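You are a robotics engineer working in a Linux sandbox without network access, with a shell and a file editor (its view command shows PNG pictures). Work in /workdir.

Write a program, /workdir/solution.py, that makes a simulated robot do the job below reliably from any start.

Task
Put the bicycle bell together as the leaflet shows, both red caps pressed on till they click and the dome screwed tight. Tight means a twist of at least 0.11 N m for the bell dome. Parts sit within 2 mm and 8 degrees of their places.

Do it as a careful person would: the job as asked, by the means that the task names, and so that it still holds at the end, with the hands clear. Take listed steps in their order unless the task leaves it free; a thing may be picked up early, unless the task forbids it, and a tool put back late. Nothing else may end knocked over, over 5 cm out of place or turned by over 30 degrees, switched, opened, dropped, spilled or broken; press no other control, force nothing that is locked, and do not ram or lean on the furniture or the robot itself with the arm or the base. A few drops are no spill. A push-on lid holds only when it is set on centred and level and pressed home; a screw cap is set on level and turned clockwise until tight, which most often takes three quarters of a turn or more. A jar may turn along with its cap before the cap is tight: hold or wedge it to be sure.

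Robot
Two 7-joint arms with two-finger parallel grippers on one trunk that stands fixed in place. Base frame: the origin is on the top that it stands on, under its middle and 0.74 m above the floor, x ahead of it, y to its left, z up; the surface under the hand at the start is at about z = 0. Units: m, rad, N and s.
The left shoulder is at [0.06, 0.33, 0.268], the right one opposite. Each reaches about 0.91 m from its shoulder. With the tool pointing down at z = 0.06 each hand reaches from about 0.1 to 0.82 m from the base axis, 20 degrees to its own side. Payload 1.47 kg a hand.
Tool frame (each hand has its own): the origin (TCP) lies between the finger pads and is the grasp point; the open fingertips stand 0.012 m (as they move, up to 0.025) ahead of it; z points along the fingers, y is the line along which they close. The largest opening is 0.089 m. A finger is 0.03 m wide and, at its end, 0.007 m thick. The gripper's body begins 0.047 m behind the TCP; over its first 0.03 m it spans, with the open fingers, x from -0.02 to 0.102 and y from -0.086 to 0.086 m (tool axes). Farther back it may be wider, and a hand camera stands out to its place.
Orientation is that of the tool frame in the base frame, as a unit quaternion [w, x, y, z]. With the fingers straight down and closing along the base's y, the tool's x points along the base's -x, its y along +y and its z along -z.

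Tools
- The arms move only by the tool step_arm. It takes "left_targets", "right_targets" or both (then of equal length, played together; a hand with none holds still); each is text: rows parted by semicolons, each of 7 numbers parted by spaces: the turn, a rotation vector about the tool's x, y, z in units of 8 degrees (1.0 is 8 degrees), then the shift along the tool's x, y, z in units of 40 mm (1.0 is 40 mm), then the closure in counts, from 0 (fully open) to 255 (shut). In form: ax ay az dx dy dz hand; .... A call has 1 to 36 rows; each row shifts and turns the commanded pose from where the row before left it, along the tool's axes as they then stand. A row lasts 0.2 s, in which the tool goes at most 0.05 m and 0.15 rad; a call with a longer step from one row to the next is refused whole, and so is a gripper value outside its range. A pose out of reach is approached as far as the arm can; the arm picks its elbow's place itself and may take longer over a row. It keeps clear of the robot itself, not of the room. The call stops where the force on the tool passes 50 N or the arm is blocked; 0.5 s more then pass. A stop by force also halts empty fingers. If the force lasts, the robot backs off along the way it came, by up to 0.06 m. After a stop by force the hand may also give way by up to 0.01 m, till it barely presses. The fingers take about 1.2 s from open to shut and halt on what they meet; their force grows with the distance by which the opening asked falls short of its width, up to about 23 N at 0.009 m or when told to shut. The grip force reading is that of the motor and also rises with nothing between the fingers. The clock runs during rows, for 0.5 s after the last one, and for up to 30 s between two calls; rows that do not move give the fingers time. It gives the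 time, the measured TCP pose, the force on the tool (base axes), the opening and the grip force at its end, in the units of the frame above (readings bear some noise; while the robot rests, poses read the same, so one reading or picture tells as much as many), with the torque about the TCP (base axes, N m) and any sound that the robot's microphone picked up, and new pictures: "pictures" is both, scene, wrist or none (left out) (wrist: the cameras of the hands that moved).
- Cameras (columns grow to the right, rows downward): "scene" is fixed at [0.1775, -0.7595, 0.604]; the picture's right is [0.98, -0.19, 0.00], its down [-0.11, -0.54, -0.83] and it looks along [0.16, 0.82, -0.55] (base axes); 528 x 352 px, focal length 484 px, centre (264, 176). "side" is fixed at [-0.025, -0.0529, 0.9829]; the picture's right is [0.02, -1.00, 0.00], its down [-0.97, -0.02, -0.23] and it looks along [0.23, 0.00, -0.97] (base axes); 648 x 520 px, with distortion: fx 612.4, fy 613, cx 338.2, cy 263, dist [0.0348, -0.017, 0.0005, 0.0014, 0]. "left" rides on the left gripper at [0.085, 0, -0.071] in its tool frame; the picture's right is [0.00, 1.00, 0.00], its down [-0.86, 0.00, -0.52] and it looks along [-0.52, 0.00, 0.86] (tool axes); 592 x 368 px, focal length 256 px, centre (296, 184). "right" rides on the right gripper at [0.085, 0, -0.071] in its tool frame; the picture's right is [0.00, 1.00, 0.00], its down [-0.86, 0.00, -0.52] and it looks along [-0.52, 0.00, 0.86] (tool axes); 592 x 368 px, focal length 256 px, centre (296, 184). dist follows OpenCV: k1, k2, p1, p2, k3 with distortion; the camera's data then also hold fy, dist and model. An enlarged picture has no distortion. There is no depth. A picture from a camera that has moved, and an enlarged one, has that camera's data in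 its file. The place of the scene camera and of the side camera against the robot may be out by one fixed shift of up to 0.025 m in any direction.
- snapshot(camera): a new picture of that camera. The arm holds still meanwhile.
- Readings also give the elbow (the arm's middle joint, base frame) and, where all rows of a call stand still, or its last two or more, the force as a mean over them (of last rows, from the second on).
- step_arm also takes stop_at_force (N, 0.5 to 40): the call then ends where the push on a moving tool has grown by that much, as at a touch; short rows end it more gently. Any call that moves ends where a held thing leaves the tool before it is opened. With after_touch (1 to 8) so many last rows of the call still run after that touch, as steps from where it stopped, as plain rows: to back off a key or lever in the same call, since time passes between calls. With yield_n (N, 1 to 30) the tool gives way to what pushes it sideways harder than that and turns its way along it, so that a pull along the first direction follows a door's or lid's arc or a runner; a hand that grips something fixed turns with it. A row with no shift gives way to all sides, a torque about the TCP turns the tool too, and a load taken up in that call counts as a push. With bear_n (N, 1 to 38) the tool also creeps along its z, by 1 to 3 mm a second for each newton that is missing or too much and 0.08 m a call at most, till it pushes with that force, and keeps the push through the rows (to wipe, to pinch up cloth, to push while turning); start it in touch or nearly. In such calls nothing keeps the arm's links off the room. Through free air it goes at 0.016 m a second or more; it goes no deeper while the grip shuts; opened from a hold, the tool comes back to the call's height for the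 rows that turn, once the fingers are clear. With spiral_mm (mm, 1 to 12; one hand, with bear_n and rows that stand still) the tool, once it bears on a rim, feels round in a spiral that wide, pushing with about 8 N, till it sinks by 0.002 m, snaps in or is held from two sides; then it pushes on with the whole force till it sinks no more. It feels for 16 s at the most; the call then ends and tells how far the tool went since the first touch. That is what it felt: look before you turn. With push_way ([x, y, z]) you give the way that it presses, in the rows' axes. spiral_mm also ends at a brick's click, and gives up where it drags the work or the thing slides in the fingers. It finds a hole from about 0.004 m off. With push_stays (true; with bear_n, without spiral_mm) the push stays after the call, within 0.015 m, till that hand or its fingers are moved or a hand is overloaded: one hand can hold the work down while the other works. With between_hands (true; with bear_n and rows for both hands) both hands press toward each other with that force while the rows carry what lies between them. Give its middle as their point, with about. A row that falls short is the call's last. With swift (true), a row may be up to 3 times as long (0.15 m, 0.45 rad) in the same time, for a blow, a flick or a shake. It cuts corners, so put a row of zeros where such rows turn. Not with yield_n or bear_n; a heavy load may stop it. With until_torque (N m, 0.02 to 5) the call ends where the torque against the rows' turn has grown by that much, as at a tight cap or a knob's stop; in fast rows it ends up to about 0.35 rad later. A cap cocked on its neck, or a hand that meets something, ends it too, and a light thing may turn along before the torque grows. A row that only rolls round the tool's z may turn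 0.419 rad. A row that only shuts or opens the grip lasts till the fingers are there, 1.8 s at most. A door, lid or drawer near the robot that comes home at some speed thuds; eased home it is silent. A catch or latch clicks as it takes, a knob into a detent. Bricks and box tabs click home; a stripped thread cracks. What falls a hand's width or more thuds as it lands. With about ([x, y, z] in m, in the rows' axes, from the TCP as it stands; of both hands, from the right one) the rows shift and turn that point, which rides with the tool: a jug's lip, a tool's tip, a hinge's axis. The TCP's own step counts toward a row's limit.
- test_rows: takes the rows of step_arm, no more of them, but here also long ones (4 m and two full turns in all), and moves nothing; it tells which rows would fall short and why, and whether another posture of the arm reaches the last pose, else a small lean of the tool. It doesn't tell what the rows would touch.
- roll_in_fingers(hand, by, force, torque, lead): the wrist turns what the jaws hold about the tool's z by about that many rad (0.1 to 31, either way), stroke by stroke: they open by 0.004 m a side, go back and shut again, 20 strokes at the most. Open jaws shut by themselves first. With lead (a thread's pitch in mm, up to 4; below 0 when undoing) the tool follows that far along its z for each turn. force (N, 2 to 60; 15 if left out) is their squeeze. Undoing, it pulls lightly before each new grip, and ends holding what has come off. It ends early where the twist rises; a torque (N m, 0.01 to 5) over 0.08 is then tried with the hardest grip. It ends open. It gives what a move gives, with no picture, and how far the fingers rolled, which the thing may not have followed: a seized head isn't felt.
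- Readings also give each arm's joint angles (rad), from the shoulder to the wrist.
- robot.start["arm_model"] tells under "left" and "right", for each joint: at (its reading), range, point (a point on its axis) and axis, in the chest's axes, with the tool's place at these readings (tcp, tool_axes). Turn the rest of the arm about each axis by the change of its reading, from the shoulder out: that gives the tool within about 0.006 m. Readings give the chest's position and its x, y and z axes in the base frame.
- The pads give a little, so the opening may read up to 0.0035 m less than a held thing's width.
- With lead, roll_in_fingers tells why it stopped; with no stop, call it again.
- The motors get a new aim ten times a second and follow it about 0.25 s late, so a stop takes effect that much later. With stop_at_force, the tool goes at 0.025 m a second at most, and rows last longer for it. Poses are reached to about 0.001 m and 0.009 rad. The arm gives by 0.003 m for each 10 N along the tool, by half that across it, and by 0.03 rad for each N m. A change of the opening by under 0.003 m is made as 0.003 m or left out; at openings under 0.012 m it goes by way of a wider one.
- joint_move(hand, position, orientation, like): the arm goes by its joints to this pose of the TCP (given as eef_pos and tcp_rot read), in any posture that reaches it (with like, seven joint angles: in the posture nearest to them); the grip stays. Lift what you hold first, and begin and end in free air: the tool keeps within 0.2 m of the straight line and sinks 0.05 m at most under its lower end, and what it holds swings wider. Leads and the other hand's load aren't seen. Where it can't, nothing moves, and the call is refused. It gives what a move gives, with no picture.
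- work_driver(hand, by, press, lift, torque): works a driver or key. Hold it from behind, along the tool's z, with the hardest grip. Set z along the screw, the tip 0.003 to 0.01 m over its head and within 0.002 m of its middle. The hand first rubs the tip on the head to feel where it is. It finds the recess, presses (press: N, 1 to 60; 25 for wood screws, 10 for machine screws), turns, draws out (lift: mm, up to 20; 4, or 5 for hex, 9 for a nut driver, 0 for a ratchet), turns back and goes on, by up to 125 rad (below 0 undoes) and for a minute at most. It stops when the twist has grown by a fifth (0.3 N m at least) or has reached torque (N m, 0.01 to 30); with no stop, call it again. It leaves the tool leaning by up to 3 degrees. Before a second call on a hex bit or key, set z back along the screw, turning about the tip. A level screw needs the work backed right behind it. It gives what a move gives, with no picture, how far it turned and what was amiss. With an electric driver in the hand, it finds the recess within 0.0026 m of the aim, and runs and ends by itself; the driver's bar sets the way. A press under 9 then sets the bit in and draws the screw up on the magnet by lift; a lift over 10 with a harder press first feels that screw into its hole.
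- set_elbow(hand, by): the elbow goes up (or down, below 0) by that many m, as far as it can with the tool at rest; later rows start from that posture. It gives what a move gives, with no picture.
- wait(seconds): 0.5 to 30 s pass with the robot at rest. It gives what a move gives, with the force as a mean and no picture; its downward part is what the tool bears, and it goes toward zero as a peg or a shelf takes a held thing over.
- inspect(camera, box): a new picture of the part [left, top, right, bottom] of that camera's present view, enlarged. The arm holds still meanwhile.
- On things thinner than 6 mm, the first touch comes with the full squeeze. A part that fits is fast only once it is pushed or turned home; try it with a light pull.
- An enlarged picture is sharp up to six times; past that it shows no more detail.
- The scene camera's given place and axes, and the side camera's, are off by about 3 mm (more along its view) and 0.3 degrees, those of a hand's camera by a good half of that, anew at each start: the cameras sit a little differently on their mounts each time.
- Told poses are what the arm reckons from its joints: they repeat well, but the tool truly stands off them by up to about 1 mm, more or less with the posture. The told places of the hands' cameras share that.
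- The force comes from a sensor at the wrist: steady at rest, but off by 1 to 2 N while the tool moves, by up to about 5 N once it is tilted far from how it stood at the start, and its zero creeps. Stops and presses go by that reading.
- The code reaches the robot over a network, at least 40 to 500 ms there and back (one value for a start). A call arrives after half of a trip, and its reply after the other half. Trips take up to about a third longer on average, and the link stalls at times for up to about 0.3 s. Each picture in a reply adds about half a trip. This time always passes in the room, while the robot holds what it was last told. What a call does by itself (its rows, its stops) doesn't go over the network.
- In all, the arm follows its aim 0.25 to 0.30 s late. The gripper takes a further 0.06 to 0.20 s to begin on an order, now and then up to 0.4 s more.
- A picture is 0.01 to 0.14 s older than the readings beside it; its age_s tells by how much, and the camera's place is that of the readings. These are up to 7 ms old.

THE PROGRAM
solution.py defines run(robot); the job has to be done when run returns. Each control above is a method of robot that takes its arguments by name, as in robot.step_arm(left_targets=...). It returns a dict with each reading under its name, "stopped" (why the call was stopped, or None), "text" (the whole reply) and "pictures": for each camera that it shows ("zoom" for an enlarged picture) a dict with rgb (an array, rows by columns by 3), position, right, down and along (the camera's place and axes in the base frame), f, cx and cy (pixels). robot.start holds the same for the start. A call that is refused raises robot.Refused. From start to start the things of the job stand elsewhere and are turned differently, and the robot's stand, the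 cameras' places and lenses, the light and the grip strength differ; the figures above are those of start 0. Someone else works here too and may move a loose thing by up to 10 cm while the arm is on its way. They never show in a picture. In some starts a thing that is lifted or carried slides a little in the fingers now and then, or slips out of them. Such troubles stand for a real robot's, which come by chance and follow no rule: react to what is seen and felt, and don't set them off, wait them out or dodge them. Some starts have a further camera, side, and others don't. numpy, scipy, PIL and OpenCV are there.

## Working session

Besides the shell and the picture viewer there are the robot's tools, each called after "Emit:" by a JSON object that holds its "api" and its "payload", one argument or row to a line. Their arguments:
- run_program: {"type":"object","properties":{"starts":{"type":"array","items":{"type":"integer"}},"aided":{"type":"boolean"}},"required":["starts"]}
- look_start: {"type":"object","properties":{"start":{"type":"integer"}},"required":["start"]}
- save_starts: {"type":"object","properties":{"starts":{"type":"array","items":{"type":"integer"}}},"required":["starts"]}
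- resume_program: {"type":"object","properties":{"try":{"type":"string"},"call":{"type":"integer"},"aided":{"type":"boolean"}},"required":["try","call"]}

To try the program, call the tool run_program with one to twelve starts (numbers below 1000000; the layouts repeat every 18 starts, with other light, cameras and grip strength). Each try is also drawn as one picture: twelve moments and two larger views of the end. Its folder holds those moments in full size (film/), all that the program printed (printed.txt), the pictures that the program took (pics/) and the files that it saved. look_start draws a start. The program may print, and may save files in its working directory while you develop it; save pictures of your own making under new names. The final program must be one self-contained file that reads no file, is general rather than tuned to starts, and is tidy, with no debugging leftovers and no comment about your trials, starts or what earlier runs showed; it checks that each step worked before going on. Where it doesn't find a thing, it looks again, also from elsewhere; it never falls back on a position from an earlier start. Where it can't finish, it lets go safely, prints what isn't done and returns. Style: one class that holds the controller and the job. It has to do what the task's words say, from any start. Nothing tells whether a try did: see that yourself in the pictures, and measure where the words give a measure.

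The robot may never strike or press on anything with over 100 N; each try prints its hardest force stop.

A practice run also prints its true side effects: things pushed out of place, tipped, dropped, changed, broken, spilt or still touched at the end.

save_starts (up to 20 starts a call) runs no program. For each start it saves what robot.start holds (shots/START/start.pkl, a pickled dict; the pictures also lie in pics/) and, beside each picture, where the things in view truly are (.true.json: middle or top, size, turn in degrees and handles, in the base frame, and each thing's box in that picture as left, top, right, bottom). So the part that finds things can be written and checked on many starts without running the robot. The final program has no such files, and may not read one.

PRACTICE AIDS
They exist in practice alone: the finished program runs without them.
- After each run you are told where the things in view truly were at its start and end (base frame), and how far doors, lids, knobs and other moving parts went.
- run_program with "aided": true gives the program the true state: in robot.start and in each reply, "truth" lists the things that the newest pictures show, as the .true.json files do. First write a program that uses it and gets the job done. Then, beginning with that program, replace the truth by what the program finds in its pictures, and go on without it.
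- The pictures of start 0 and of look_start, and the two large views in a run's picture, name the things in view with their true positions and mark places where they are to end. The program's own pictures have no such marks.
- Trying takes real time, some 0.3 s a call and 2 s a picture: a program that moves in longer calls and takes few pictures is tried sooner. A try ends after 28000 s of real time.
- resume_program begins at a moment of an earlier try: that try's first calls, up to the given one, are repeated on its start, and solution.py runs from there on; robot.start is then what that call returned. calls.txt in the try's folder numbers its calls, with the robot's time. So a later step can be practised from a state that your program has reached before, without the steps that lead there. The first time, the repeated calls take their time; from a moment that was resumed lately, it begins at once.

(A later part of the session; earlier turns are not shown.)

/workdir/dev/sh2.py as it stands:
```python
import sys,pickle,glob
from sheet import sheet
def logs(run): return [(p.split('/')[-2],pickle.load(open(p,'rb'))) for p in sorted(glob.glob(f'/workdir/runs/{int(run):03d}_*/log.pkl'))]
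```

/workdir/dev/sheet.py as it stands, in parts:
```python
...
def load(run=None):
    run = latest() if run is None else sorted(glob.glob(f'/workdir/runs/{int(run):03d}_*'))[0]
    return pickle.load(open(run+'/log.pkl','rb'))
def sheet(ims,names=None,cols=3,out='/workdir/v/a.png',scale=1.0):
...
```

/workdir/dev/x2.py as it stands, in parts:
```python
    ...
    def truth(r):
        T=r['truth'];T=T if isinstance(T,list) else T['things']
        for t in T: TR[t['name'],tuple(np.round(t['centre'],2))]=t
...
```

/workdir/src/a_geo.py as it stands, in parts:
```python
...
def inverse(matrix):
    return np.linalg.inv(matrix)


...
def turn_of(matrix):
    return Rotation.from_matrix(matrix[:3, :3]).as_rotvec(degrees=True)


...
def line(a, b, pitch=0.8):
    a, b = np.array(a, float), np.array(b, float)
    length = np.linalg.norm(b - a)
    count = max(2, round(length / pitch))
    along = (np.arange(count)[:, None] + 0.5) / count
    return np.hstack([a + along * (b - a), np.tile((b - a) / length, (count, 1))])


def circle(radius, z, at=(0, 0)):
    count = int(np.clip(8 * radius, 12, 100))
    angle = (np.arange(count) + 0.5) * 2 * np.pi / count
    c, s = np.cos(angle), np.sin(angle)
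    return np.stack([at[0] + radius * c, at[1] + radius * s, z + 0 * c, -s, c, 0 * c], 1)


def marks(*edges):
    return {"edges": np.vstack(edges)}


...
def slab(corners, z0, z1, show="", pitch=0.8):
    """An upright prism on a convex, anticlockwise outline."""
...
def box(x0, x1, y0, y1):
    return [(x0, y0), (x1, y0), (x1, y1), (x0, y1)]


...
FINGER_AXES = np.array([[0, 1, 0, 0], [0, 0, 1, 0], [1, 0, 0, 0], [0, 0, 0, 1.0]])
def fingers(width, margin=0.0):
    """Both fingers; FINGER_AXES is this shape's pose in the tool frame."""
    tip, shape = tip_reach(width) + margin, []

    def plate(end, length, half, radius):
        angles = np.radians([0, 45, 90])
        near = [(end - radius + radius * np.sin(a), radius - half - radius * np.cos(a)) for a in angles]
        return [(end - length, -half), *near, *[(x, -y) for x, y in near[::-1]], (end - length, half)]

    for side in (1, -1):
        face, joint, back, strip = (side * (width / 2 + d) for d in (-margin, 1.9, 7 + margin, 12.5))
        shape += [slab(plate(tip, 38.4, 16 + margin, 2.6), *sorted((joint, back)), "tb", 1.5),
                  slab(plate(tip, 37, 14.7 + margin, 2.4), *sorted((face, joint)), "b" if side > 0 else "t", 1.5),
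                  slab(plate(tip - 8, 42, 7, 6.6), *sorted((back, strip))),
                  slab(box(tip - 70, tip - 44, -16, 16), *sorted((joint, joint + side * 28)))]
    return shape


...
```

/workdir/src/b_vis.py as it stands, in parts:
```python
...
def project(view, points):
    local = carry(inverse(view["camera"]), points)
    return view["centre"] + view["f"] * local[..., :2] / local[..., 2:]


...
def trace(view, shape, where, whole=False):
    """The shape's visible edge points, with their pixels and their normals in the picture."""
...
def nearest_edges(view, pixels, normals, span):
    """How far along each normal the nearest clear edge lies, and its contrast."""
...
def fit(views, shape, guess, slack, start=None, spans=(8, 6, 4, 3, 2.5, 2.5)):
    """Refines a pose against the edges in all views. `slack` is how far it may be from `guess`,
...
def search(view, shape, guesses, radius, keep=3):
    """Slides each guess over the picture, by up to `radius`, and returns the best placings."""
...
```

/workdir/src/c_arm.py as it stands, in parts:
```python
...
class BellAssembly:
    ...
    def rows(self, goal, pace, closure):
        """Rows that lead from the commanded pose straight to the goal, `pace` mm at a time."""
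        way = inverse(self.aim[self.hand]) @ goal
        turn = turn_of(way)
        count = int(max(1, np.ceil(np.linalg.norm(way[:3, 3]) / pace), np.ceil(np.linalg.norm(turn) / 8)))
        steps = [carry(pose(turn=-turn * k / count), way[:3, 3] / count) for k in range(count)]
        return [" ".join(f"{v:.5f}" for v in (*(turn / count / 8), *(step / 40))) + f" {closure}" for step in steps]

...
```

Emit:
{"api": "run_program", "payload": {
  "starts": [109,112,114,117,118,121,123,125],
  "aided": true
}}

```text
start 109: the program ran to its end; ended at 33 s after 28 calls; force stops 0; side effects: none; picture: runs/011_start109/film.png
truly, at the start (base frame, m): thumb lever middle [0.272, 0.14, 0.027], turned -72.0 degrees; white gear middle [0.212, 0.123, 0.025], turned -72.0 degrees; yellow striker rotor middle [0.167, 0.109, 0.029], turned -72.0 degrees; brass striker ring middle [0.219, -0.181, 0.024], turned -99.0 degrees; brass striker ring middle [0.211, -0.232, 0.024], turned -99.0 degrees; red peg cap middle [0.174, -0.174, 0.024], turned -99.0 degrees; red peg cap middle [0.165, -0.225, 0.024], turned -99.0 degrees; bell dome middle [0.13, -0.027, 0.015], turned 137.0 degrees; rusty sprocket middle [0.293, -0.372, 0.026], turned -90.0 degrees; bell leaflet middle [0.533, 0.045, 0.133], turned -99.0 degrees; black sprocket middle [0.217, -0.336, 0.026], turned -90.0 degrees; dome board middle [0.231, -0.209, 0.013], turned -99.0 degrees; red knurled ring middle [0.293, -0.452, 0.026], turned -90.0 degrees; gold sprocket middle [0.217, -0.412, 0.026], turned -90.0 degrees; sprocket board middle [0.255, -0.412, 0.014], turned -90.0 degrees; new silver sprocket middle [0.217, -0.488, 0.026], turned -90.0 degrees
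truly, at the end (base frame, m): thumb lever middle [0.272, 0.14, 0.027], turned -72.0 degrees; white gear middle [0.212, 0.123, 0.025], turned -72.0 degrees; yellow striker rotor middle [0.167, 0.109, 0.029], turned -72.0 degrees; brass striker ring middle [0.219, -0.181, 0.024], turned -99.0 degrees; brass striker ring middle [0.211, -0.232, 0.024], turned -99.0 degrees; red peg cap middle [0.174, -0.174, 0.024], turned -99.0 degrees; red peg cap middle [0.165, -0.225, 0.024], turned -99.0 degrees; bell dome middle [0.13, -0.027, 0.015], turned 137.0 degrees; dome board middle [0.231, -0.209, 0.013], turned -99.0 degrees; rusty sprocket middle [0.293, -0.372, 0.026], turned -90.0 degrees; black sprocket middle [0.217, -0.336, 0.026], turned -90.0 degrees; bell leaflet middle [0.533, 0.045, 0.133], turned -99.0 degrees; gold sprocket middle [0.217, -0.412, 0.026], turned -90.0 degrees; sprocket board middle [0.255, -0.412, 0.014], turned -90.0 degrees; red knurled ring middle [0.293, -0.452, 0.026], turned -90.0 degrees; new silver sprocket middle [0.217, -0.488, 0.026], turned -90.0 degrees

start 112: the program ran to its end; ended at 25 s after 28 calls; force stops 0; side effects: none; picture: runs/011_start112/film.png
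truly, at the start (base frame, m): thumb lever middle [0.237, 0.082, 0.027], turned -94.0 degrees; white gear middle [0.176, 0.089, 0.025], turned -94.0 degrees; yellow striker rotor middle [0.128, 0.092, 0.029], turned -94.0 degrees; brass striker ring middle [0.163, -0.169, 0.024], turned -92.0 degrees; brass striker ring middle [0.161, -0.221, 0.024], turned -92.0 degrees; red peg cap middle [0.117, -0.168, 0.024], turned -92.0 degrees; red peg cap middle [0.115, -0.22, 0.024], turned -92.0 degrees; bell dome middle [0.254, -0.249, 0.022], turned -96.0 degrees; red knurled ring middle [0.293, -0.452, 0.026], turned -90.0 degrees; rusty sprocket middle [0.293, -0.372, 0.026], turned -90.0 degrees; bell leaflet middle [0.506, 0.015, 0.133], turned -92.0 degrees; cassette leaflet middle [0.504, -0.62, 0.133], turned -90.0 degrees; sprocket board middle [0.255, -0.412, 0.014], turned -90.0 degrees; gold sprocket middle [0.217, -0.412, 0.026], turned -90.0 degrees; new silver sprocket middle [0.217, -0.488, 0.026], turned -90.0 degrees; black sprocket middle [0.217, -0.336, 0.026], turned -90.0 degrees
truly, at the end (base frame, m): thumb lever middle [0.237, 0.082, 0.027], turned -94.0 degrees; white gear middle [0.176, 0.089, 0.025], turned -94.0 degrees; yellow striker rotor middle [0.128, 0.092, 0.029], turned -94.0 degrees; brass striker ring middle [0.163, -0.169, 0.024], turned -92.0 degrees; brass striker ring middle [0.161, -0.221, 0.024], turned -92.0 degrees; red peg cap middle [0.117, -0.168, 0.024], turned -92.0 degrees; red peg cap middle [0.115, -0.22, 0.024], turned -92.0 degrees; bell dome middle [0.254, -0.249, 0.022], turned -96.0 degrees; bell leaflet middle [0.506, 0.015, 0.133], turned -92.0 degrees; dome board middle [0.178, -0.196, 0.013], turned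 -92.0 degrees; rusty sprocket middle [0.293, -0.372, 0.026], turned -90.0 degrees; black sprocket middle [0.217, -0.336, 0.026], turned -90.0 degrees; gold sprocket middle [0.217, -0.412, 0.026], turned -90.0 degrees; sprocket board middle [0.255, -0.412, 0.014], turned -90.0 degrees; red knurled ring middle [0.293, -0.452, 0.026], turned -90.0 degrees; gear board middle [0.188, 0.088, 0.014], turned -94.0 degrees

start 114: the program ran to its end; ended at 27 s after 28 calls; force stops 0; side effects: none; picture: runs/011_start114/film.png
truly, at the start (base frame, m): thumb lever middle [0.22, 0.178, 0.027], turned -67.0 degrees; white gear middle [0.162, 0.155, 0.025], turned -67.0 degrees; yellow striker rotor middle [0.118, 0.136, 0.029], turned -67.0 degrees; brass striker ring middle [0.212, -0.09, 0.024], turned -95.0 degrees; brass striker ring middle [0.207, -0.141, 0.024], turned -95.0 degrees; red peg cap middle [0.166, -0.085, 0.024], turned -95.0 degrees; red peg cap middle [0.162, -0.137, 0.024], turned -95.0 degrees; bell dome middle [0.327, 0.011, 0.015], turned 28.0 degrees; bell leaflet middle [0.515, -0.049, 0.133], turned -83.0 degrees; rusty sprocket middle [0.293, -0.272, 0.026], turned -90.0 degrees; dome board middle [0.226, -0.117, 0.013], turned -95.0 degrees; black sprocket middle [0.217, -0.236, 0.026], turned -90.0 degrees; gear board middle [0.173, 0.16, 0.014], turned -67.0 degrees; red knurled ring middle [0.293, -0.352, 0.026], turned -90.0 degrees; gold sprocket middle [0.217, -0.312, 0.026], turned -90.0 degrees; sprocket board middle [0.255, -0.312, 0.014], turned -90.0 degrees
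truly, at the end (base frame, m): thumb lever middle [0.22, 0.178, 0.027], turned -67.0 degrees; white gear middle [0.162, 0.155, 0.025], turned -67.0 degrees; yellow striker rotor middle [0.118, 0.136, 0.029], turned -67.0 degrees; brass striker ring middle [0.212, -0.09, 0.024], turned -95.0 degrees; brass striker ring middle [0.207, -0.141, 0.024], turned -95.0 degrees; red peg cap middle [0.166, -0.085, 0.024], turned -95.0 degrees; red peg cap middle [0.162, -0.137, 0.024], turned -95.0 degrees; bell dome middle [0.327, 0.011, 0.015], turned 28.0 degrees; bell leaflet middle [0.515, -0.049, 0.133], turned -83.0 degrees; dome board middle [0.226, -0.117, 0.013], turned -95.0 degrees; rusty sprocket middle [0.293, -0.272, 0.026], turned -90.0 degrees; black sprocket middle [0.217, -0.236, 0.026], turned -90.0 degrees; gold sprocket middle [0.217, -0.312, 0.026], turned -90.0 degrees; sprocket board middle [0.255, -0.312, 0.014], turned -90.0 degrees; red knurled ring middle [0.293, -0.352, 0.026], turned -90.0 degrees; gear board middle [0.173, 0.16, 0.014], turned -67.0 degrees

start 117: the program ran to its end; ended at 22 s after 28 calls; force stops 0; side effects: none; picture: runs/011_start117/film.png
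truly, at the start (base frame, m): thumb lever middle [0.267, 0.194, 0.027], turned -108.0 degrees; white gear middle [0.21, 0.214, 0.025], turned -108.0 degrees; yellow striker rotor middle [0.164, 0.229, 0.029], turned -108.0 degrees; brass striker ring middle [0.224, -0.082, 0.024], turned -86.0 degrees; brass striker ring middle [0.228, -0.134, 0.024], turned -86.0 degrees; red peg cap middle [0.179, -0.085, 0.024], turned -86.0 degrees; red peg cap middle [0.182, -0.137, 0.024], turned -86.0 degrees; bell dome middle [0.308, 0.013, 0.015], turned -158.0 degrees; bell leaflet middle [0.51, 0.048, 0.133], turned -79.0 degrees; dome board middle [0.242, -0.106, 0.013], turned -86.0 degrees; rusty sprocket middle [0.293, -0.272, 0.026], turned -90.0 degrees; black sprocket middle [0.217, -0.236, 0.026], turned -90.0 degrees; gear board middle [0.221, 0.211, 0.014], turned -108.0 degrees; gold sprocket middle [0.217, -0.312, 0.026], turned -90.0 degrees; red knurled ring middle [0.293, -0.352, 0.026], turned -90.0 degrees; sprocket board middle [0.255, -0.312, 0.014], turned -90.0 degrees
truly, at the end (base frame, m): thumb lever middle [0.267, 0.194, 0.027], turned -108.0 degrees; white gear middle [0.21, 0.214, 0.025], turned -108.0 degrees; yellow striker rotor middle [0.164, 0.229, 0.029], turned -108.0 degrees; brass striker ring middle [0.224, -0.082, 0.024], turned -86.0 degrees; brass striker ring middle [0.228, -0.134, 0.024], turned -86.0 degrees; red peg cap middle [0.179, -0.085, 0.024], turned -86.0 degrees; red peg cap middle [0.182, -0.137, 0.024], turned -86.0 degrees; bell dome middle [0.308, 0.013, 0.015], turned -158.0 degrees; bell leaflet middle [0.51, 0.048, 0.133], turned -79.0 degrees; dome board middle [0.242, -0.106, 0.013], turned -86.0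 degrees; rusty sprocket middle [0.293, -0.272, 0.026], turned -90.0 degrees; black sprocket middle [0.217, -0.236, 0.026], turned -90.0 degrees; gold sprocket middle [0.217, -0.312, 0.026], turned -90.0 degrees; sprocket board middle [0.255, -0.312, 0.014], turned -90.0 degrees; red knurled ring middle [0.293, -0.352, 0.026], turned -90.0 degrees; gear board middle [0.221, 0.211, 0.014], turned -108.0 degrees

start 118: the program ran to its end; ended at 33 s after 28 calls; force stops 0; side effects: none; picture: runs/011_start118/film.png
truly, at the start (base frame, m): thumb lever middle [0.25, 0.61, 0.027], turned -78.0 degrees; white gear middle [0.19, 0.599, 0.025], turned -78.0 degrees; yellow striker rotor middle [0.143, 0.59, 0.029], turned -78.0 degrees; brass striker ring middle [0.28, 0.309, 0.024], turned -84.0 degrees; brass striker ring middle [0.286, 0.258, 0.024], turned -84.0 degrees; red peg cap middle [0.235, 0.304, 0.024], turned -84.0 degrees; red peg cap middle [0.24, 0.253, 0.024], turned -84.0 degrees; bell dome middle [0.358, 0.358, 0.021], turned -138.0 degrees; red knurled ring middle [0.293, 0.048, 0.026], turned -90.0 degrees; rusty sprocket middle [0.293, 0.128, 0.026], turned -90.0 degrees; cassette leaflet middle [0.504, -0.12, 0.133], turned -90.0 degrees; gold sprocket middle [0.217, 0.088, 0.026], turned -90.0 degrees; sprocket board middle [0.255, 0.088, 0.014], turned -90.0 degrees; new silver sprocket middle [0.217, 0.012, 0.026], turned -90.0 degrees; black sprocket middle [0.217, 0.164, 0.026], turned -90.0 degrees; gear board middle [0.201, 0.602, 0.014], turned -78.0 degrees
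truly, at the end (base frame, m): thumb lever middle [0.25, 0.61, 0.027], turned -78.0 degrees; white gear middle [0.19, 0.599, 0.025], turned -78.0 degrees; yellow striker rotor middle [0.143, 0.59, 0.029], turned -78.0 degrees; brass striker ring middle [0.28, 0.309, 0.024], turned -84.0 degrees; brass striker ring middle [0.286, 0.258, 0.024], turned -84.0 degrees; red peg cap middle [0.235, 0.304, 0.024], turned -84.0 degrees; red peg cap middle [0.24, 0.253, 0.024], turned -84.0 degrees; bell dome middle [0.358, 0.358, 0.021], turned -138.0 degrees; dome board middle [0.299, 0.285, 0.013], turned -84.0 degrees; bell leaflet middle [0.545, 0.425, 0.133], turned -83.0 degrees; rusty sprocket middle [0.293, 0.128, 0.026], turned -90.0 degrees; black sprocket middle [0.217, 0.164, 0.026], turned -90.0 degrees; gold sprocket middle [0.217, 0.088, 0.026], turned -90.0 degrees; sprocket board middle [0.255, 0.088, 0.014], turned -90.0 degrees; red knurled ring middle [0.293, 0.048, 0.026], turned -90.0 degrees; new silver sprocket middle [0.217, 0.012, 0.026], turned -90.0 degrees

start 121: the program ran to its end; ended at 33 s after 28 calls; force stops 0; side effects: none; picture: runs/011_start121/film.png
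truly, at the start (base frame, m): thumb lever middle [0.293, 0.657, 0.027], turned -71.0 degrees; white gear middle [0.234, 0.639, 0.025], turned -71.0 degrees; yellow striker rotor middle [0.188, 0.624, 0.029], turned -71.0 degrees; brass striker ring middle [0.27, 0.359, 0.024], turned -84.0 degrees; brass striker ring middle [0.276, 0.307, 0.024], turned -84.0 degrees; red peg cap middle [0.224, 0.354, 0.024], turned -84.0 degrees; red peg cap middle [0.23, 0.302, 0.024], turned -84.0 degrees; bell dome middle [0.13, 0.455, 0.015], turned -179.0 degrees; cassette leaflet middle [0.504, -0.07, 0.133], turned -90.0 degrees; red knurled ring middle [0.293, 0.098, 0.026], turned -90.0 degrees; rusty sprocket middle [0.293, 0.178, 0.026], turned -90.0 degrees; new silver sprocket middle [0.217, 0.062, 0.026], turned -90.0 degrees; gold sprocket middle [0.217, 0.138, 0.026], turned -90.0 degrees; sprocket board middle [0.255, 0.138, 0.014], turned -90.0 degrees; black sprocket middle [0.217, 0.214, 0.026], turned -90.0 degrees; dome board middle [0.289, 0.335, 0.013], turned -84.0 degrees
truly, at the end (base frame, m): thumb lever middle [0.293, 0.657, 0.027], turned -71.0 degrees; white gear middle [0.234, 0.639, 0.025], turned -71.0 degrees; yellow striker rotor middle [0.188, 0.624, 0.029], turned -71.0 degrees; brass striker ring middle [0.27, 0.359, 0.024], turned -84.0 degrees; brass striker ring middle [0.276, 0.307, 0.024], turned -84.0 degrees; red peg cap middle [0.23, 0.302, 0.024], turned -84.0 degrees; bell dome middle [0.13, 0.455, 0.015], turned -179.0 degrees; dome board middle [0.289, 0.335, 0.013], turned -84.0 degrees; bell leaflet middle [0.534, 0.539, 0.133], turned -100.0 degrees; rusty sprocket middle [0.293, 0.178, 0.026], turned -90.0 degrees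; black sprocket middle [0.217, 0.214, 0.026], turned -90.0 degrees; gold sprocket middle [0.217, 0.138, 0.026], turned -90.0 degrees; sprocket board middle [0.255, 0.138, 0.014], turned -90.0 degrees; red knurled ring middle [0.293, 0.098, 0.026], turned -90.0 degrees; gear board middle [0.245, 0.643, 0.014], turned -71.0 degrees; new silver sprocket middle [0.217, 0.062, 0.026], turned -90.0 degrees

start 123: the program ran to its end; ended at 24 s after 28 calls; force stops 0; side effects: none; picture: runs/011_start123/film.png
truly, at the start (base frame, m): thumb lever middle [0.284, 0.18, 0.027], turned -84.0 degrees; white gear middle [0.222, 0.177, 0.025], turned -84.0 degrees; yellow striker rotor middle [0.175, 0.172, 0.029], turned -84.0 degrees; brass striker ring middle [0.287, -0.102, 0.024], turned -91.0 degrees; brass striker ring middle [0.286, -0.154, 0.024], turned -91.0 degrees; red peg cap middle [0.241, -0.101, 0.024], turned -91.0 degrees; red peg cap middle [0.24, -0.153, 0.024], turned -91.0 degrees; bell dome middle [0.39, -0.021, 0.015], turned 170.0 degrees; bell leaflet middle [0.548, 0.017, 0.133], turned -92.0 degrees; gear board middle [0.234, 0.178, 0.014], turned -84.0 degrees; dome board middle [0.302, -0.129, 0.013], turned -91.0 degrees; rusty sprocket middle [0.293, -0.272, 0.026], turned -90.0 degrees; black sprocket middle [0.217, -0.236, 0.026], turned -90.0 degrees; red knurled ring middle [0.293, -0.352, 0.026], turned -90.0 degrees; gold sprocket middle [0.217, -0.312, 0.026], turned -90.0 degrees; sprocket board middle [0.255, -0.312, 0.014], turned -90.0 degrees
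truly, at the end (base frame, m): thumb lever middle [0.284, 0.18, 0.027], turned -84.0 degrees; white gear middle [0.222, 0.177, 0.025], turned -84.0 degrees; yellow striker rotor middle [0.175, 0.172, 0.029], turned -84.0 degrees; brass striker ring middle [0.287, -0.102, 0.024], turned -91.0 degrees; brass striker ring middle [0.286, -0.154, 0.024], turned -91.0 degrees; red peg cap middle [0.241, -0.101, 0.024], turned -91.0 degrees; red peg cap middle [0.24, -0.153, 0.024], turned -91.0 degrees; bell dome middle [0.39, -0.021, 0.015], turned 170.0 degrees; dome board middle [0.302, -0.129, 0.013], turned -91.0 degrees; bell leaflet middle [0.548, 0.017, 0.133], turned -92.0 degrees; rusty sprocket middle [0.293, -0.272, 0.026], turned -90.0 degrees; black sprocket middle [0.217, -0.236, 0.026], turned -90.0 degrees; gold sprocket middle [0.217, -0.312, 0.026], turned -90.0 degrees; sprocket board middle [0.255, -0.312, 0.014], turned -90.0 degrees; red knurled ring middle [0.293, -0.352, 0.026], turned -90.0 degrees; gear board middle [0.234, 0.178, 0.014], turned -84.0 degrees

start 125: the program ran to its end; ended at 24 s after 28 calls; force stops 0; side effects: none; picture: runs/011_start125/film.png
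truly, at the start (base frame, m): thumb lever middle [0.331, 0.186, 0.027], turned -97.0 degrees; white gear middle [0.27, 0.196, 0.025], turned -97.0 degrees; yellow striker rotor middle [0.222, 0.202, 0.029], turned -97.0 degrees; brass striker ring middle [0.271, -0.088, 0.024], turned -96.0 degrees; brass striker ring middle [0.266, -0.14, 0.024], turned -96.0 degrees; red peg cap middle [0.225, -0.083, 0.024], turned -96.0 degrees; red peg cap middle [0.22, -0.135, 0.024], turned -96.0 degrees; bell dome middle [0.103, 0.024, 0.015], turned 59.0 degrees; bell leaflet middle [0.523, -0.025, 0.133], turned -88.0 degrees; dome board middle [0.284, -0.116, 0.013], turned -96.0 degrees; rusty sprocket middle [0.293, -0.272, 0.026], turned -90.0 degrees; gear board middle [0.282, 0.194, 0.014], turned -97.0 degrees; black sprocket middle [0.217, -0.236, 0.026], turned -90.0 degrees; red knurled ring middle [0.293, -0.352, 0.026], turned -90.0 degrees; gold sprocket middle [0.217, -0.312, 0.026], turned -90.0 degrees; sprocket board middle [0.255, -0.312, 0.014], turned -90.0 degrees
truly, at the end (base frame, m): thumb lever middle [0.331, 0.186, 0.027], turned -97.0 degrees; white gear middle [0.27, 0.196, 0.025], turned -97.0 degrees; yellow striker rotor middle [0.222, 0.202, 0.029], turned -97.0 degrees; brass striker ring middle [0.271, -0.088, 0.024], turned -96.0 degrees; brass striker ring middle [0.266, -0.14, 0.024], turned -96.0 degrees; red peg cap middle [0.225, -0.083, 0.024], turned -96.0 degrees; red peg cap middle [0.22, -0.135, 0.024], turned -96.0 degrees; bell dome middle [0.103, 0.024, 0.015], turned 59.0 degrees; bell leaflet middle [0.523, -0.025, 0.133], turned -88.0 degrees; dome board middle [0.284, -0.116, 0.013], turned -96.0 degrees; rusty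 sprocket middle [0.293, -0.272, 0.026], turned -90.0 degrees; black sprocket middle [0.217, -0.236, 0.026], turned -90.0 degrees; gold sprocket middle [0.217, -0.312, 0.026], turned -90.0 degrees; sprocket board middle [0.255, -0.312, 0.014], turned -90.0 degrees; red knurled ring middle [0.293, -0.352, 0.026], turned -90.0 degrees; gear board middle [0.282, 0.194, 0.014], turned -97.0 degrees
```

```bash
cd /workdir/dev; python3 -c "
from sh2 import *
L=[(n,d) for n,l in logs(11) for d in l if d['name']=='B']
sheet([d['rgb'] for n,d in L],[n for n,d in L],cols=4,scale=0.8)
L=[(n,d) for n,l in logs(11) for d in l if d['name'] not in('B','A','fing60','fing24')]
sheet([d['rgb'][:,112:480] for n,d in L],cols=10,scale=0.5,out='/workdir/v/b.png')"
```

```text
(no output)
```

View /workdir/v/a.png

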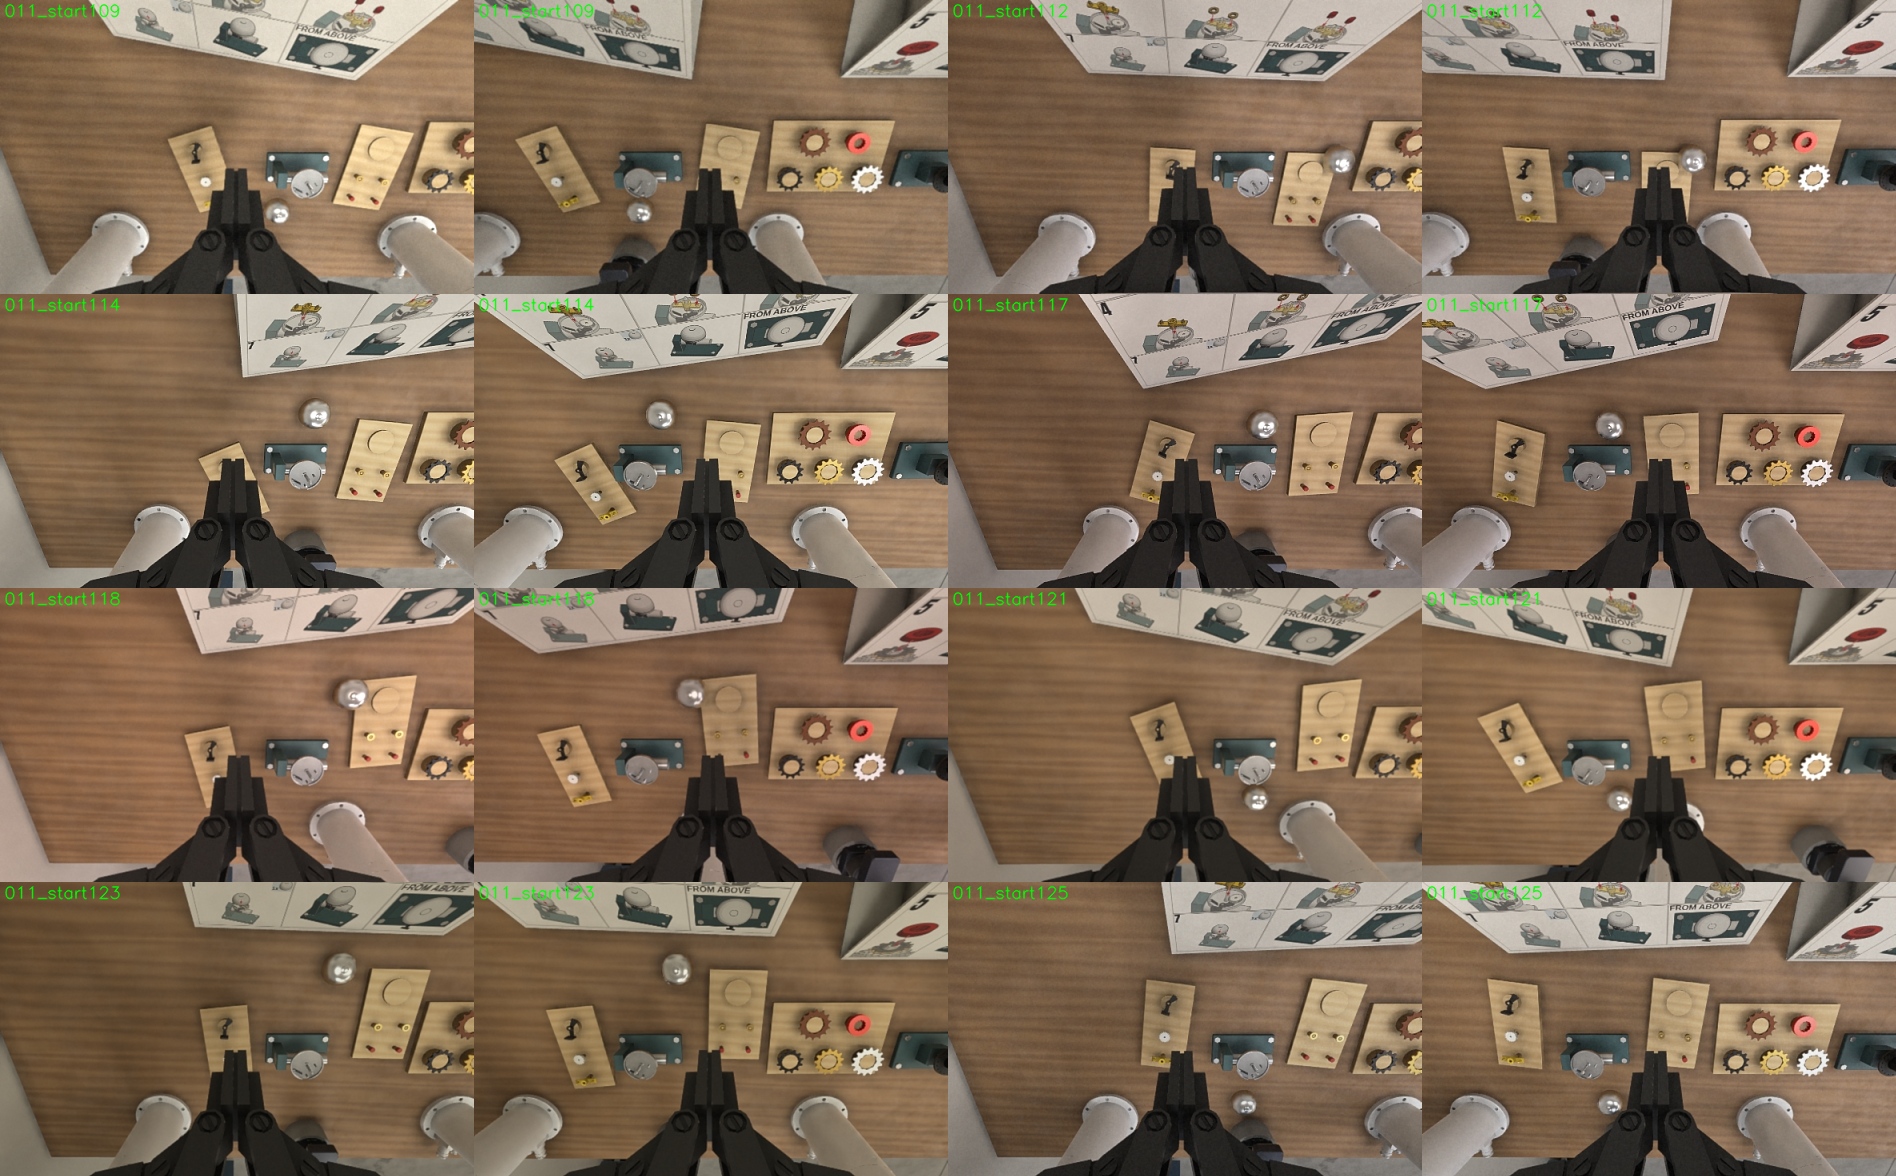

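View /workdir/v/b.png

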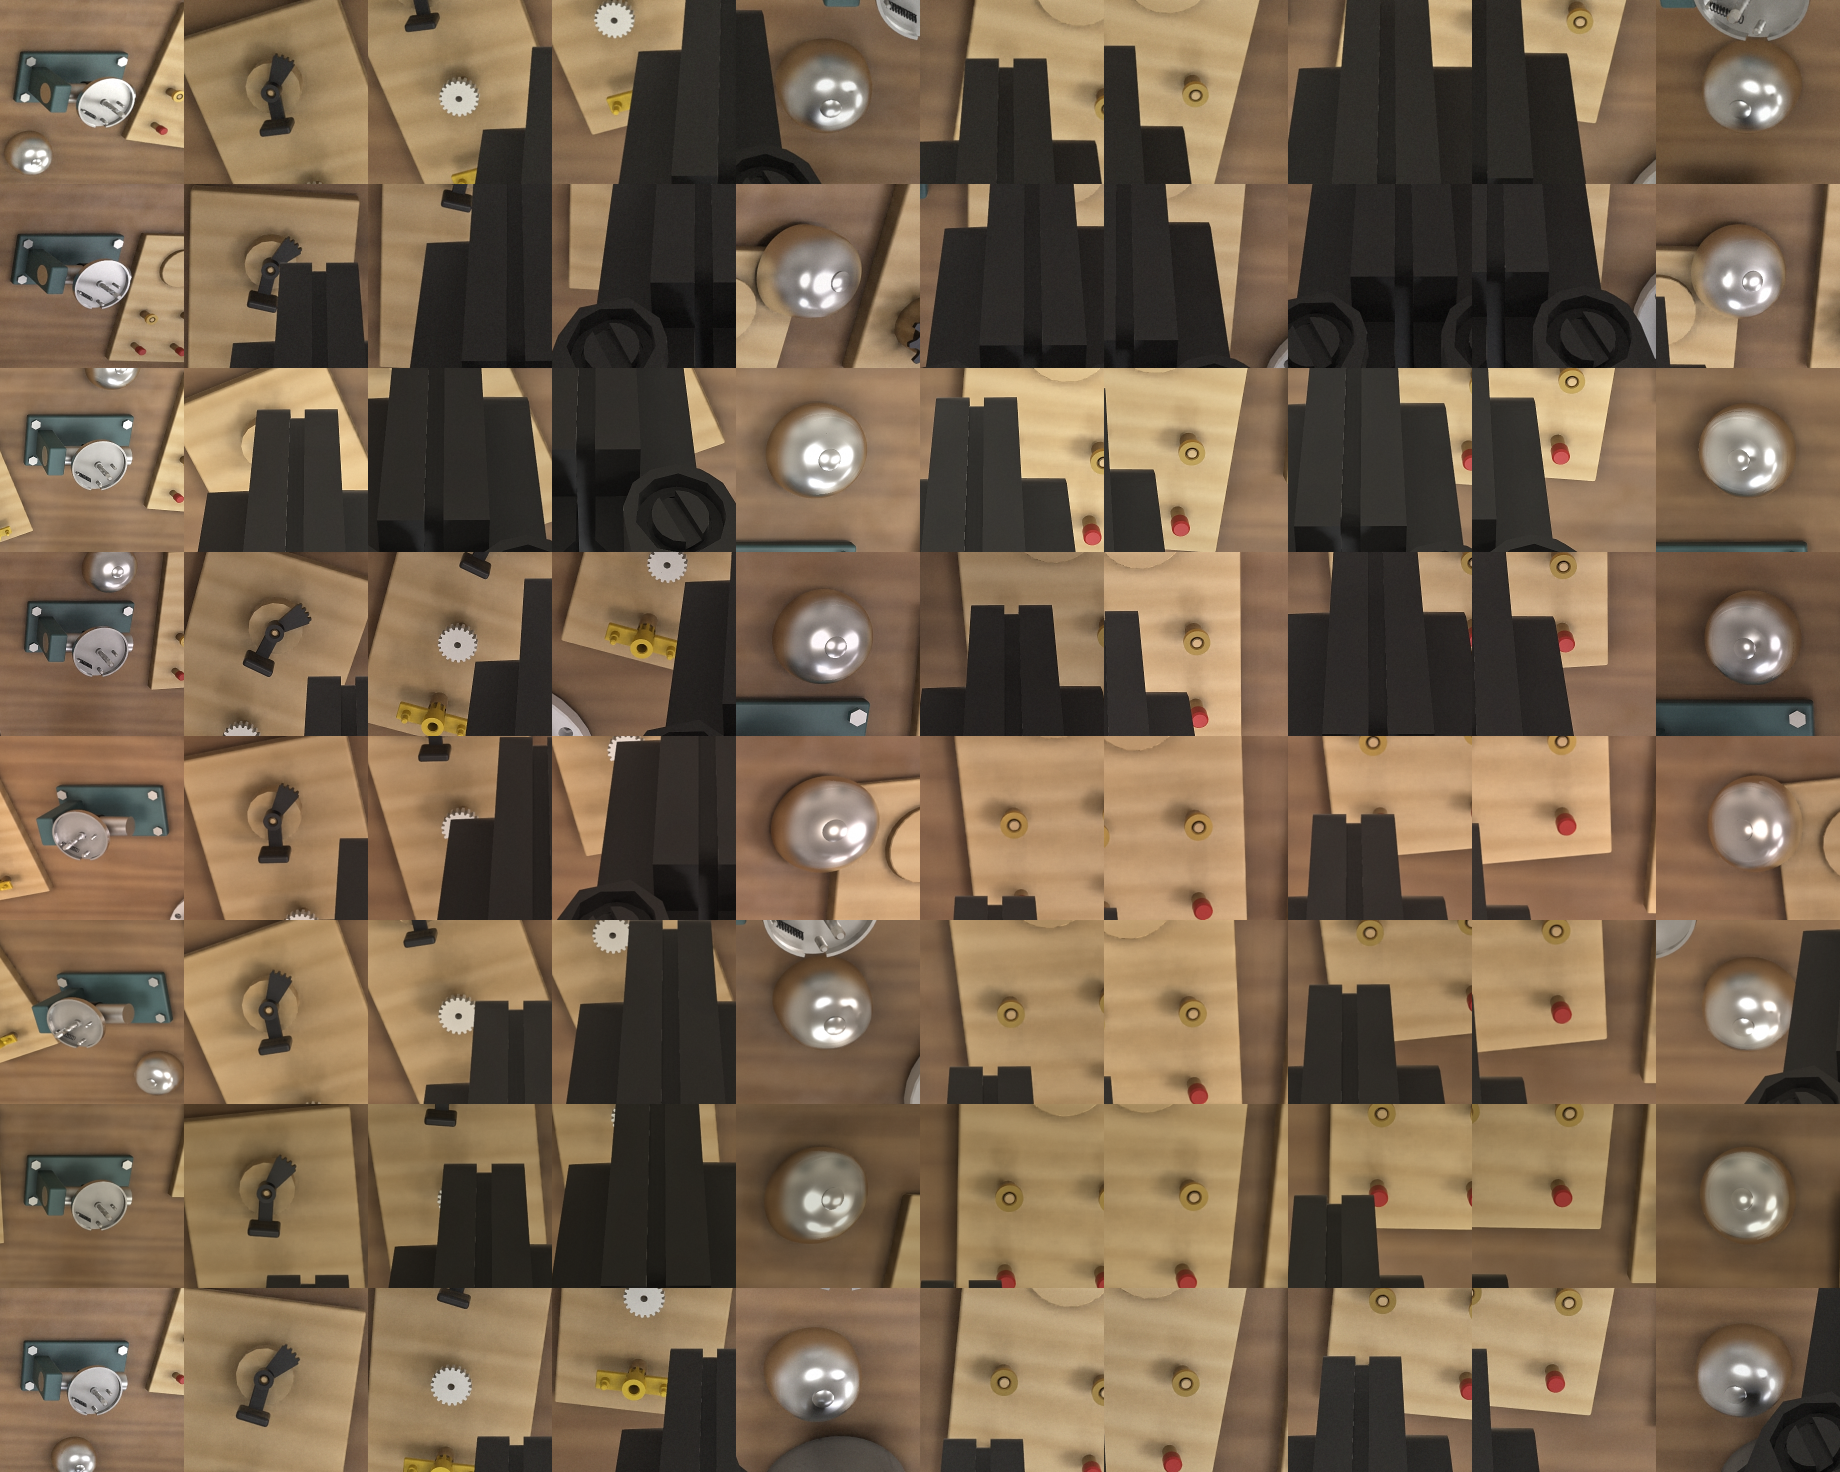

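```bash
cd /workdir/dev; cat > off.py <<'E'
import sys,pickle,glob,importlib,numpy as np,cv2
src=''.join(open(f).read() for f in sorted(glob.glob('/workdir/src/[a-y]_*.py')))
exec(compile(src,'src','exec'))
from sheet import sheet
np.set_printoptions(precision=2,suppress=True,linewidth=170)
def mk(d):
    d=dict(d);d['soft']=cv2.GaussianBlur(np.sqrt(np.float32(d['rgb'])+4),(0,0),1)
    d.setdefault('screens',[(fingers(d['w'],.3),d['tool']@FINGER_AXES)]);return d
def logs(run,start='*'): return [(p.split('/')[-2],pickle.load(open(p,'rb'))) for p in sorted(glob.glob(f'/workdir/runs/{int(run):03d}_start{start}/log.pkl'))]
def tr(n): return pickle.load(open(f'/workdir/runs/{n}/truth.pkl','rb'))
def draw(v,shape,T,im=None,col=(0,255,0)):
    im=v['rgb'].copy() if im is None else im
    for u in trace(v,shape,T)[1]: cv2.circle(im,tuple(int(round((c-.5)*16)) for c in u),12,col,-1,cv2.LINE_AA,4)
    return im
def vec(T): return np.r_[T[:3,3],turn_of(T)]
E
cat > t1.py <<'E'
from off import *
O=[];rows={}
for n,l in logs(11):
    V=[mk(d) for d in l[:2]]
    for v in V: v['screens']=[];v['shape']=fingers(v['w'])
    g=V[0]['tool']@FINGER_AXES
    s=search(V[1],V[1]['shape'],[g],5)[0]
    T,q=fit(V,None,g,(2,2,2,.3,.3,.3),s,spans=(10,8,6,4,3,2.5,2.5))
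    print(n,vec(inverse(V[0]['tool'])@T@inverse(FINGER_AXES)),round(q,2),vec(V[0]['mount']))
    if len(O)<4: O+=[draw(v,v['shape'],T) for v in V]
    for d in l:
        if d['name']!='B': continue
        im=cv2.GaussianBlur(np.float32(d['rgb']),(0,0),.6)+4
        med=np.median(im[60:230].reshape(-1,3),0)
        f=np.log(im/med);f=np.dstack([f[...,0]-f[...,1],f[...,2]-f[...,1],f[...,1]])
        for t in tr(n):
            c=np.array(t['centre'])*1000
            off={'yellow striker rotor':(0,11,0),'brass striker ring':(0,5,1),'white gear':(5,0,4),'thumb lever':(6,0,-3),'bell dome':(-8,0,12),'dome board':(0,0,-3),'gear board':(0,30,-3),'red peg cap':(0,0,2),'gold sprocket':(22,0,0)}.get(t['name'])
            if off is None: continue
            u,v=project(d,c+off)
            if 5<u<587 and not(abs(u-296)<45 and v>200): rows.setdefault(t['name'],[]).append(f[int(v),int(u)])
for k,r in rows.items(): print(k,len(r),np.min(r,0),np.median(r,0),np.max(r,0))
sheet(O,cols=2,scale=1.3)
E
python3 t1.py
```

```text
011_start109 [-1.43 -1.23 -0.35  0.02 -0.18 -0.06] 0.81 [ 84.6   -0.83 -70.   -24.46 -24.45  87.5 ]
011_start112 [-2.42 -0.7  -1.36  0.13 -0.09  0.03] 0.65 [ 84.6   -1.   -70.   -24.54 -24.39  87.56]
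011_start114 [ 0.87 -2.77  0.75 -0.    0.11 -0.23] 0.81 [ 84.76  -1.13 -70.07 -24.43 -24.24  87.58]
011_start117 [ 1.29  0.03 -0.18  0.09  0.02 -0.03] 0.83 [ 84.56  -1.11 -69.87 -24.47 -24.27  87.57]
011_start118 [-0.14  0.22  0.04 -0.09  0.04  0.07] 0.82 [ 84.9   -0.9  -70.   -24.36 -24.25  87.62]
011_start121 [-0.56 -0.66 -1.03  0.17 -0.13 -0.21] 0.81 [ 84.6   -0.9  -70.   -24.45 -24.47  87.53]
011_start123 [-1.17 -1.68  0.23  0.01 -0.14 -0.15] 0.78 [ 84.46  -1.1  -69.87 -24.36 -24.33  87.56]
011_start125 [-2.83 -2.9   1.78  0.04 -0.13  0.37] 0.81 [ 85.    -1.13 -69.9  -24.44 -24.43  87.69]
thumb lever 13 [-0.17 -0.05 -1.41] [-0.11  0.06 -0.89] [ 0.02  0.19 -0.3 ]
brass striker ring 24 [-0.22 -0.25  0.11] [-0.06 -0.16  0.48] [-0.03 -0.03  0.77]
red peg cap 18 [-0.09 -0.01 -0.51] [ 0.42  0.12 -0.09] [0.62 0.22 0.56]
bell dome 16 [-0.25  0.22 -0.08] [-0.21  0.24  0.43] [-0.18  0.29  0.91]
dome board 12 [-0.11 -0.05  0.31] [-0.08 -0.    0.51] [-0.05  0.03  0.61]
gear board 11 [-0.07 -0.08  0.23] [-0.05 -0.06  0.34] [-0.04 -0.02  0.41]
white gear 9 [-0.22  0.19  0.57] [-0.21  0.23  0.67] [-0.2   0.24  0.76]
yellow striker rotor 9 [-0.06 -0.79  0.08] [-0.04 -0.6   0.22] [-0.03 -0.34  0.39]
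gold sprocket 8 [-0.11 -0.34  0.14] [-0.06 -0.27  0.63] [-0.04 -0.03  0.68]
```

View /workdir/v/a.png

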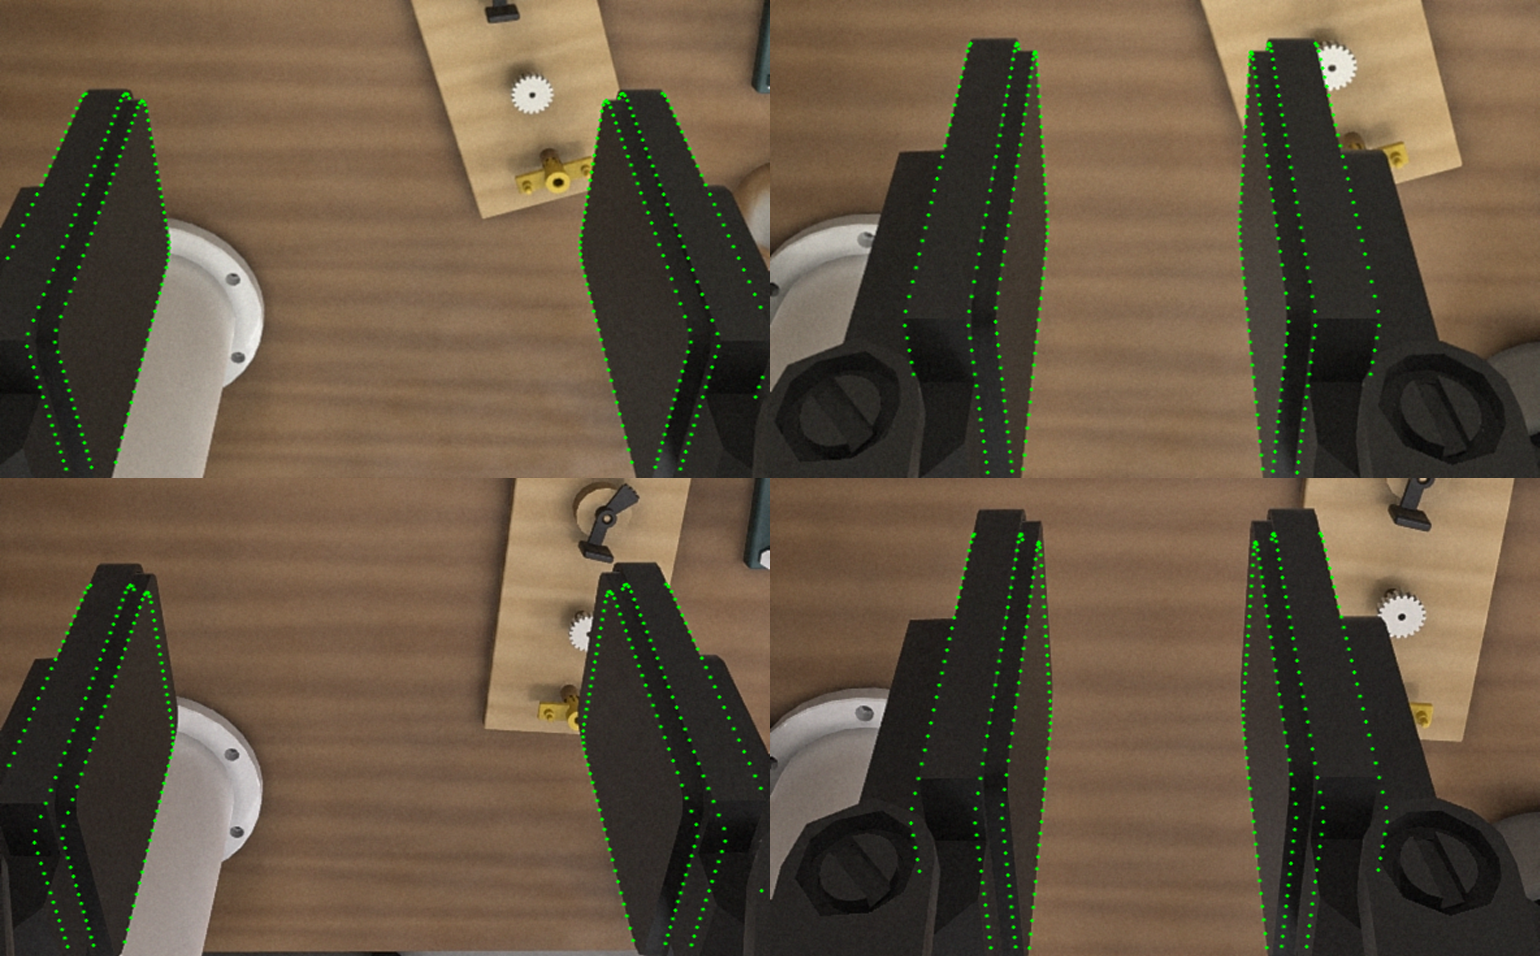

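```bash
cd /workdir/src; python3 - <<'E'
s=open('a_geo.py').read()
s=s.replace('''                  slab(box(tip - 70, tip - 44, -16, 16), *sorted((joint, joint + side * 28)))]
''','''                  slab(box(tip - 70, tip - 44, -16, 16), *sorted((joint, joint + side * 28))),
                  marks(*[line((tip - z, x, a + 0.3 * side), (tip - z, x, b - 0.3 * side), 0.3) for z, x, a, b in
                          ((0.76, 15.24, joint, back), (0.7, 14, face, joint), (9.9, 5.1, back + 1.5 * side, strip))])]
''')
open('a_geo.py','w').write(s)
E
cd ../dev; cat > t1.py <<'E'
from off import *
O=[];R=[]
for n,l in logs(11):
    V=[mk(d) for d in l[:2]]
    for v in V: v['screens']=[];v['shape']=fingers(v['w'])
    g=V[0]['tool']@FINGER_AXES
    s=search(V[1],V[1]['shape'],[g],5)[0]
    T,q=fit(V,None,g,(2,2,2,.3,.3,.3),s,spans=(12,10,8,6,4,3,2.5,2.5))
    print(n,vec(inverse(V[0]['tool'])@T@inverse(FINGER_AXES)),round(q,2),V[0]['f'],V[1]['f'],V[0]['w'],V[1]['w'])
    im=[]
    for v in V:
        P,uv,nv=trace(v,v['shape'],T);o,c=nearest_edges(v,uv,nv,4);i=v['rgb'].copy()
        for u,n_,o_,c_ in zip(uv,nv,o,c):
            if c_>.16: cv2.line(i,tuple(np.int32((u-.5)*16)),tuple(np.int32((u-.5+n_*o_*8)*16)),(0,255,0),1,cv2.LINE_AA,4)
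        im.append(i)
    if len(O)<6: O+=im
sheet(O,cols=2,scale=1.3)
E
python3 t1.py
```

```text
011_start109 [-1.28 -1.23 -0.13  0.    0.24 -0.06] 0.74 677.3 813.1 60.0 24.0
011_start112 [-2.33 -0.71  2.57  0.18  0.21  0.03] 0.81 673.7 813.1 60.0 24.0
011_start114 [ 0.94 -2.77  1.24  0.01  0.27 -0.22] 0.69 677.3 813.1 60.199999999999996 24.0
011_start117 [ 1.38  0.03  0.09  0.1   0.29 -0.05] 0.81 677.3 813.1 60.1 23.900000000000002
011_start118 [-0.03  0.22  0.29 -0.09  0.46  0.07] 0.79 677.3 815.7 60.0 23.900000000000002
011_start121 [-0.46 -0.66 -0.79  0.18  0.28 -0.22] 0.78 673.7 813.1 60.0 23.900000000000002
011_start123 [-1.07 -1.68  0.58  0.03  0.16 -0.18] 0.68 674.3 811.4 59.9 24.1
011_start125 [-2.74 -2.89  2.14  0.05  0.16  0.37] 0.71 677.3 813.1 60.0 24.0
```

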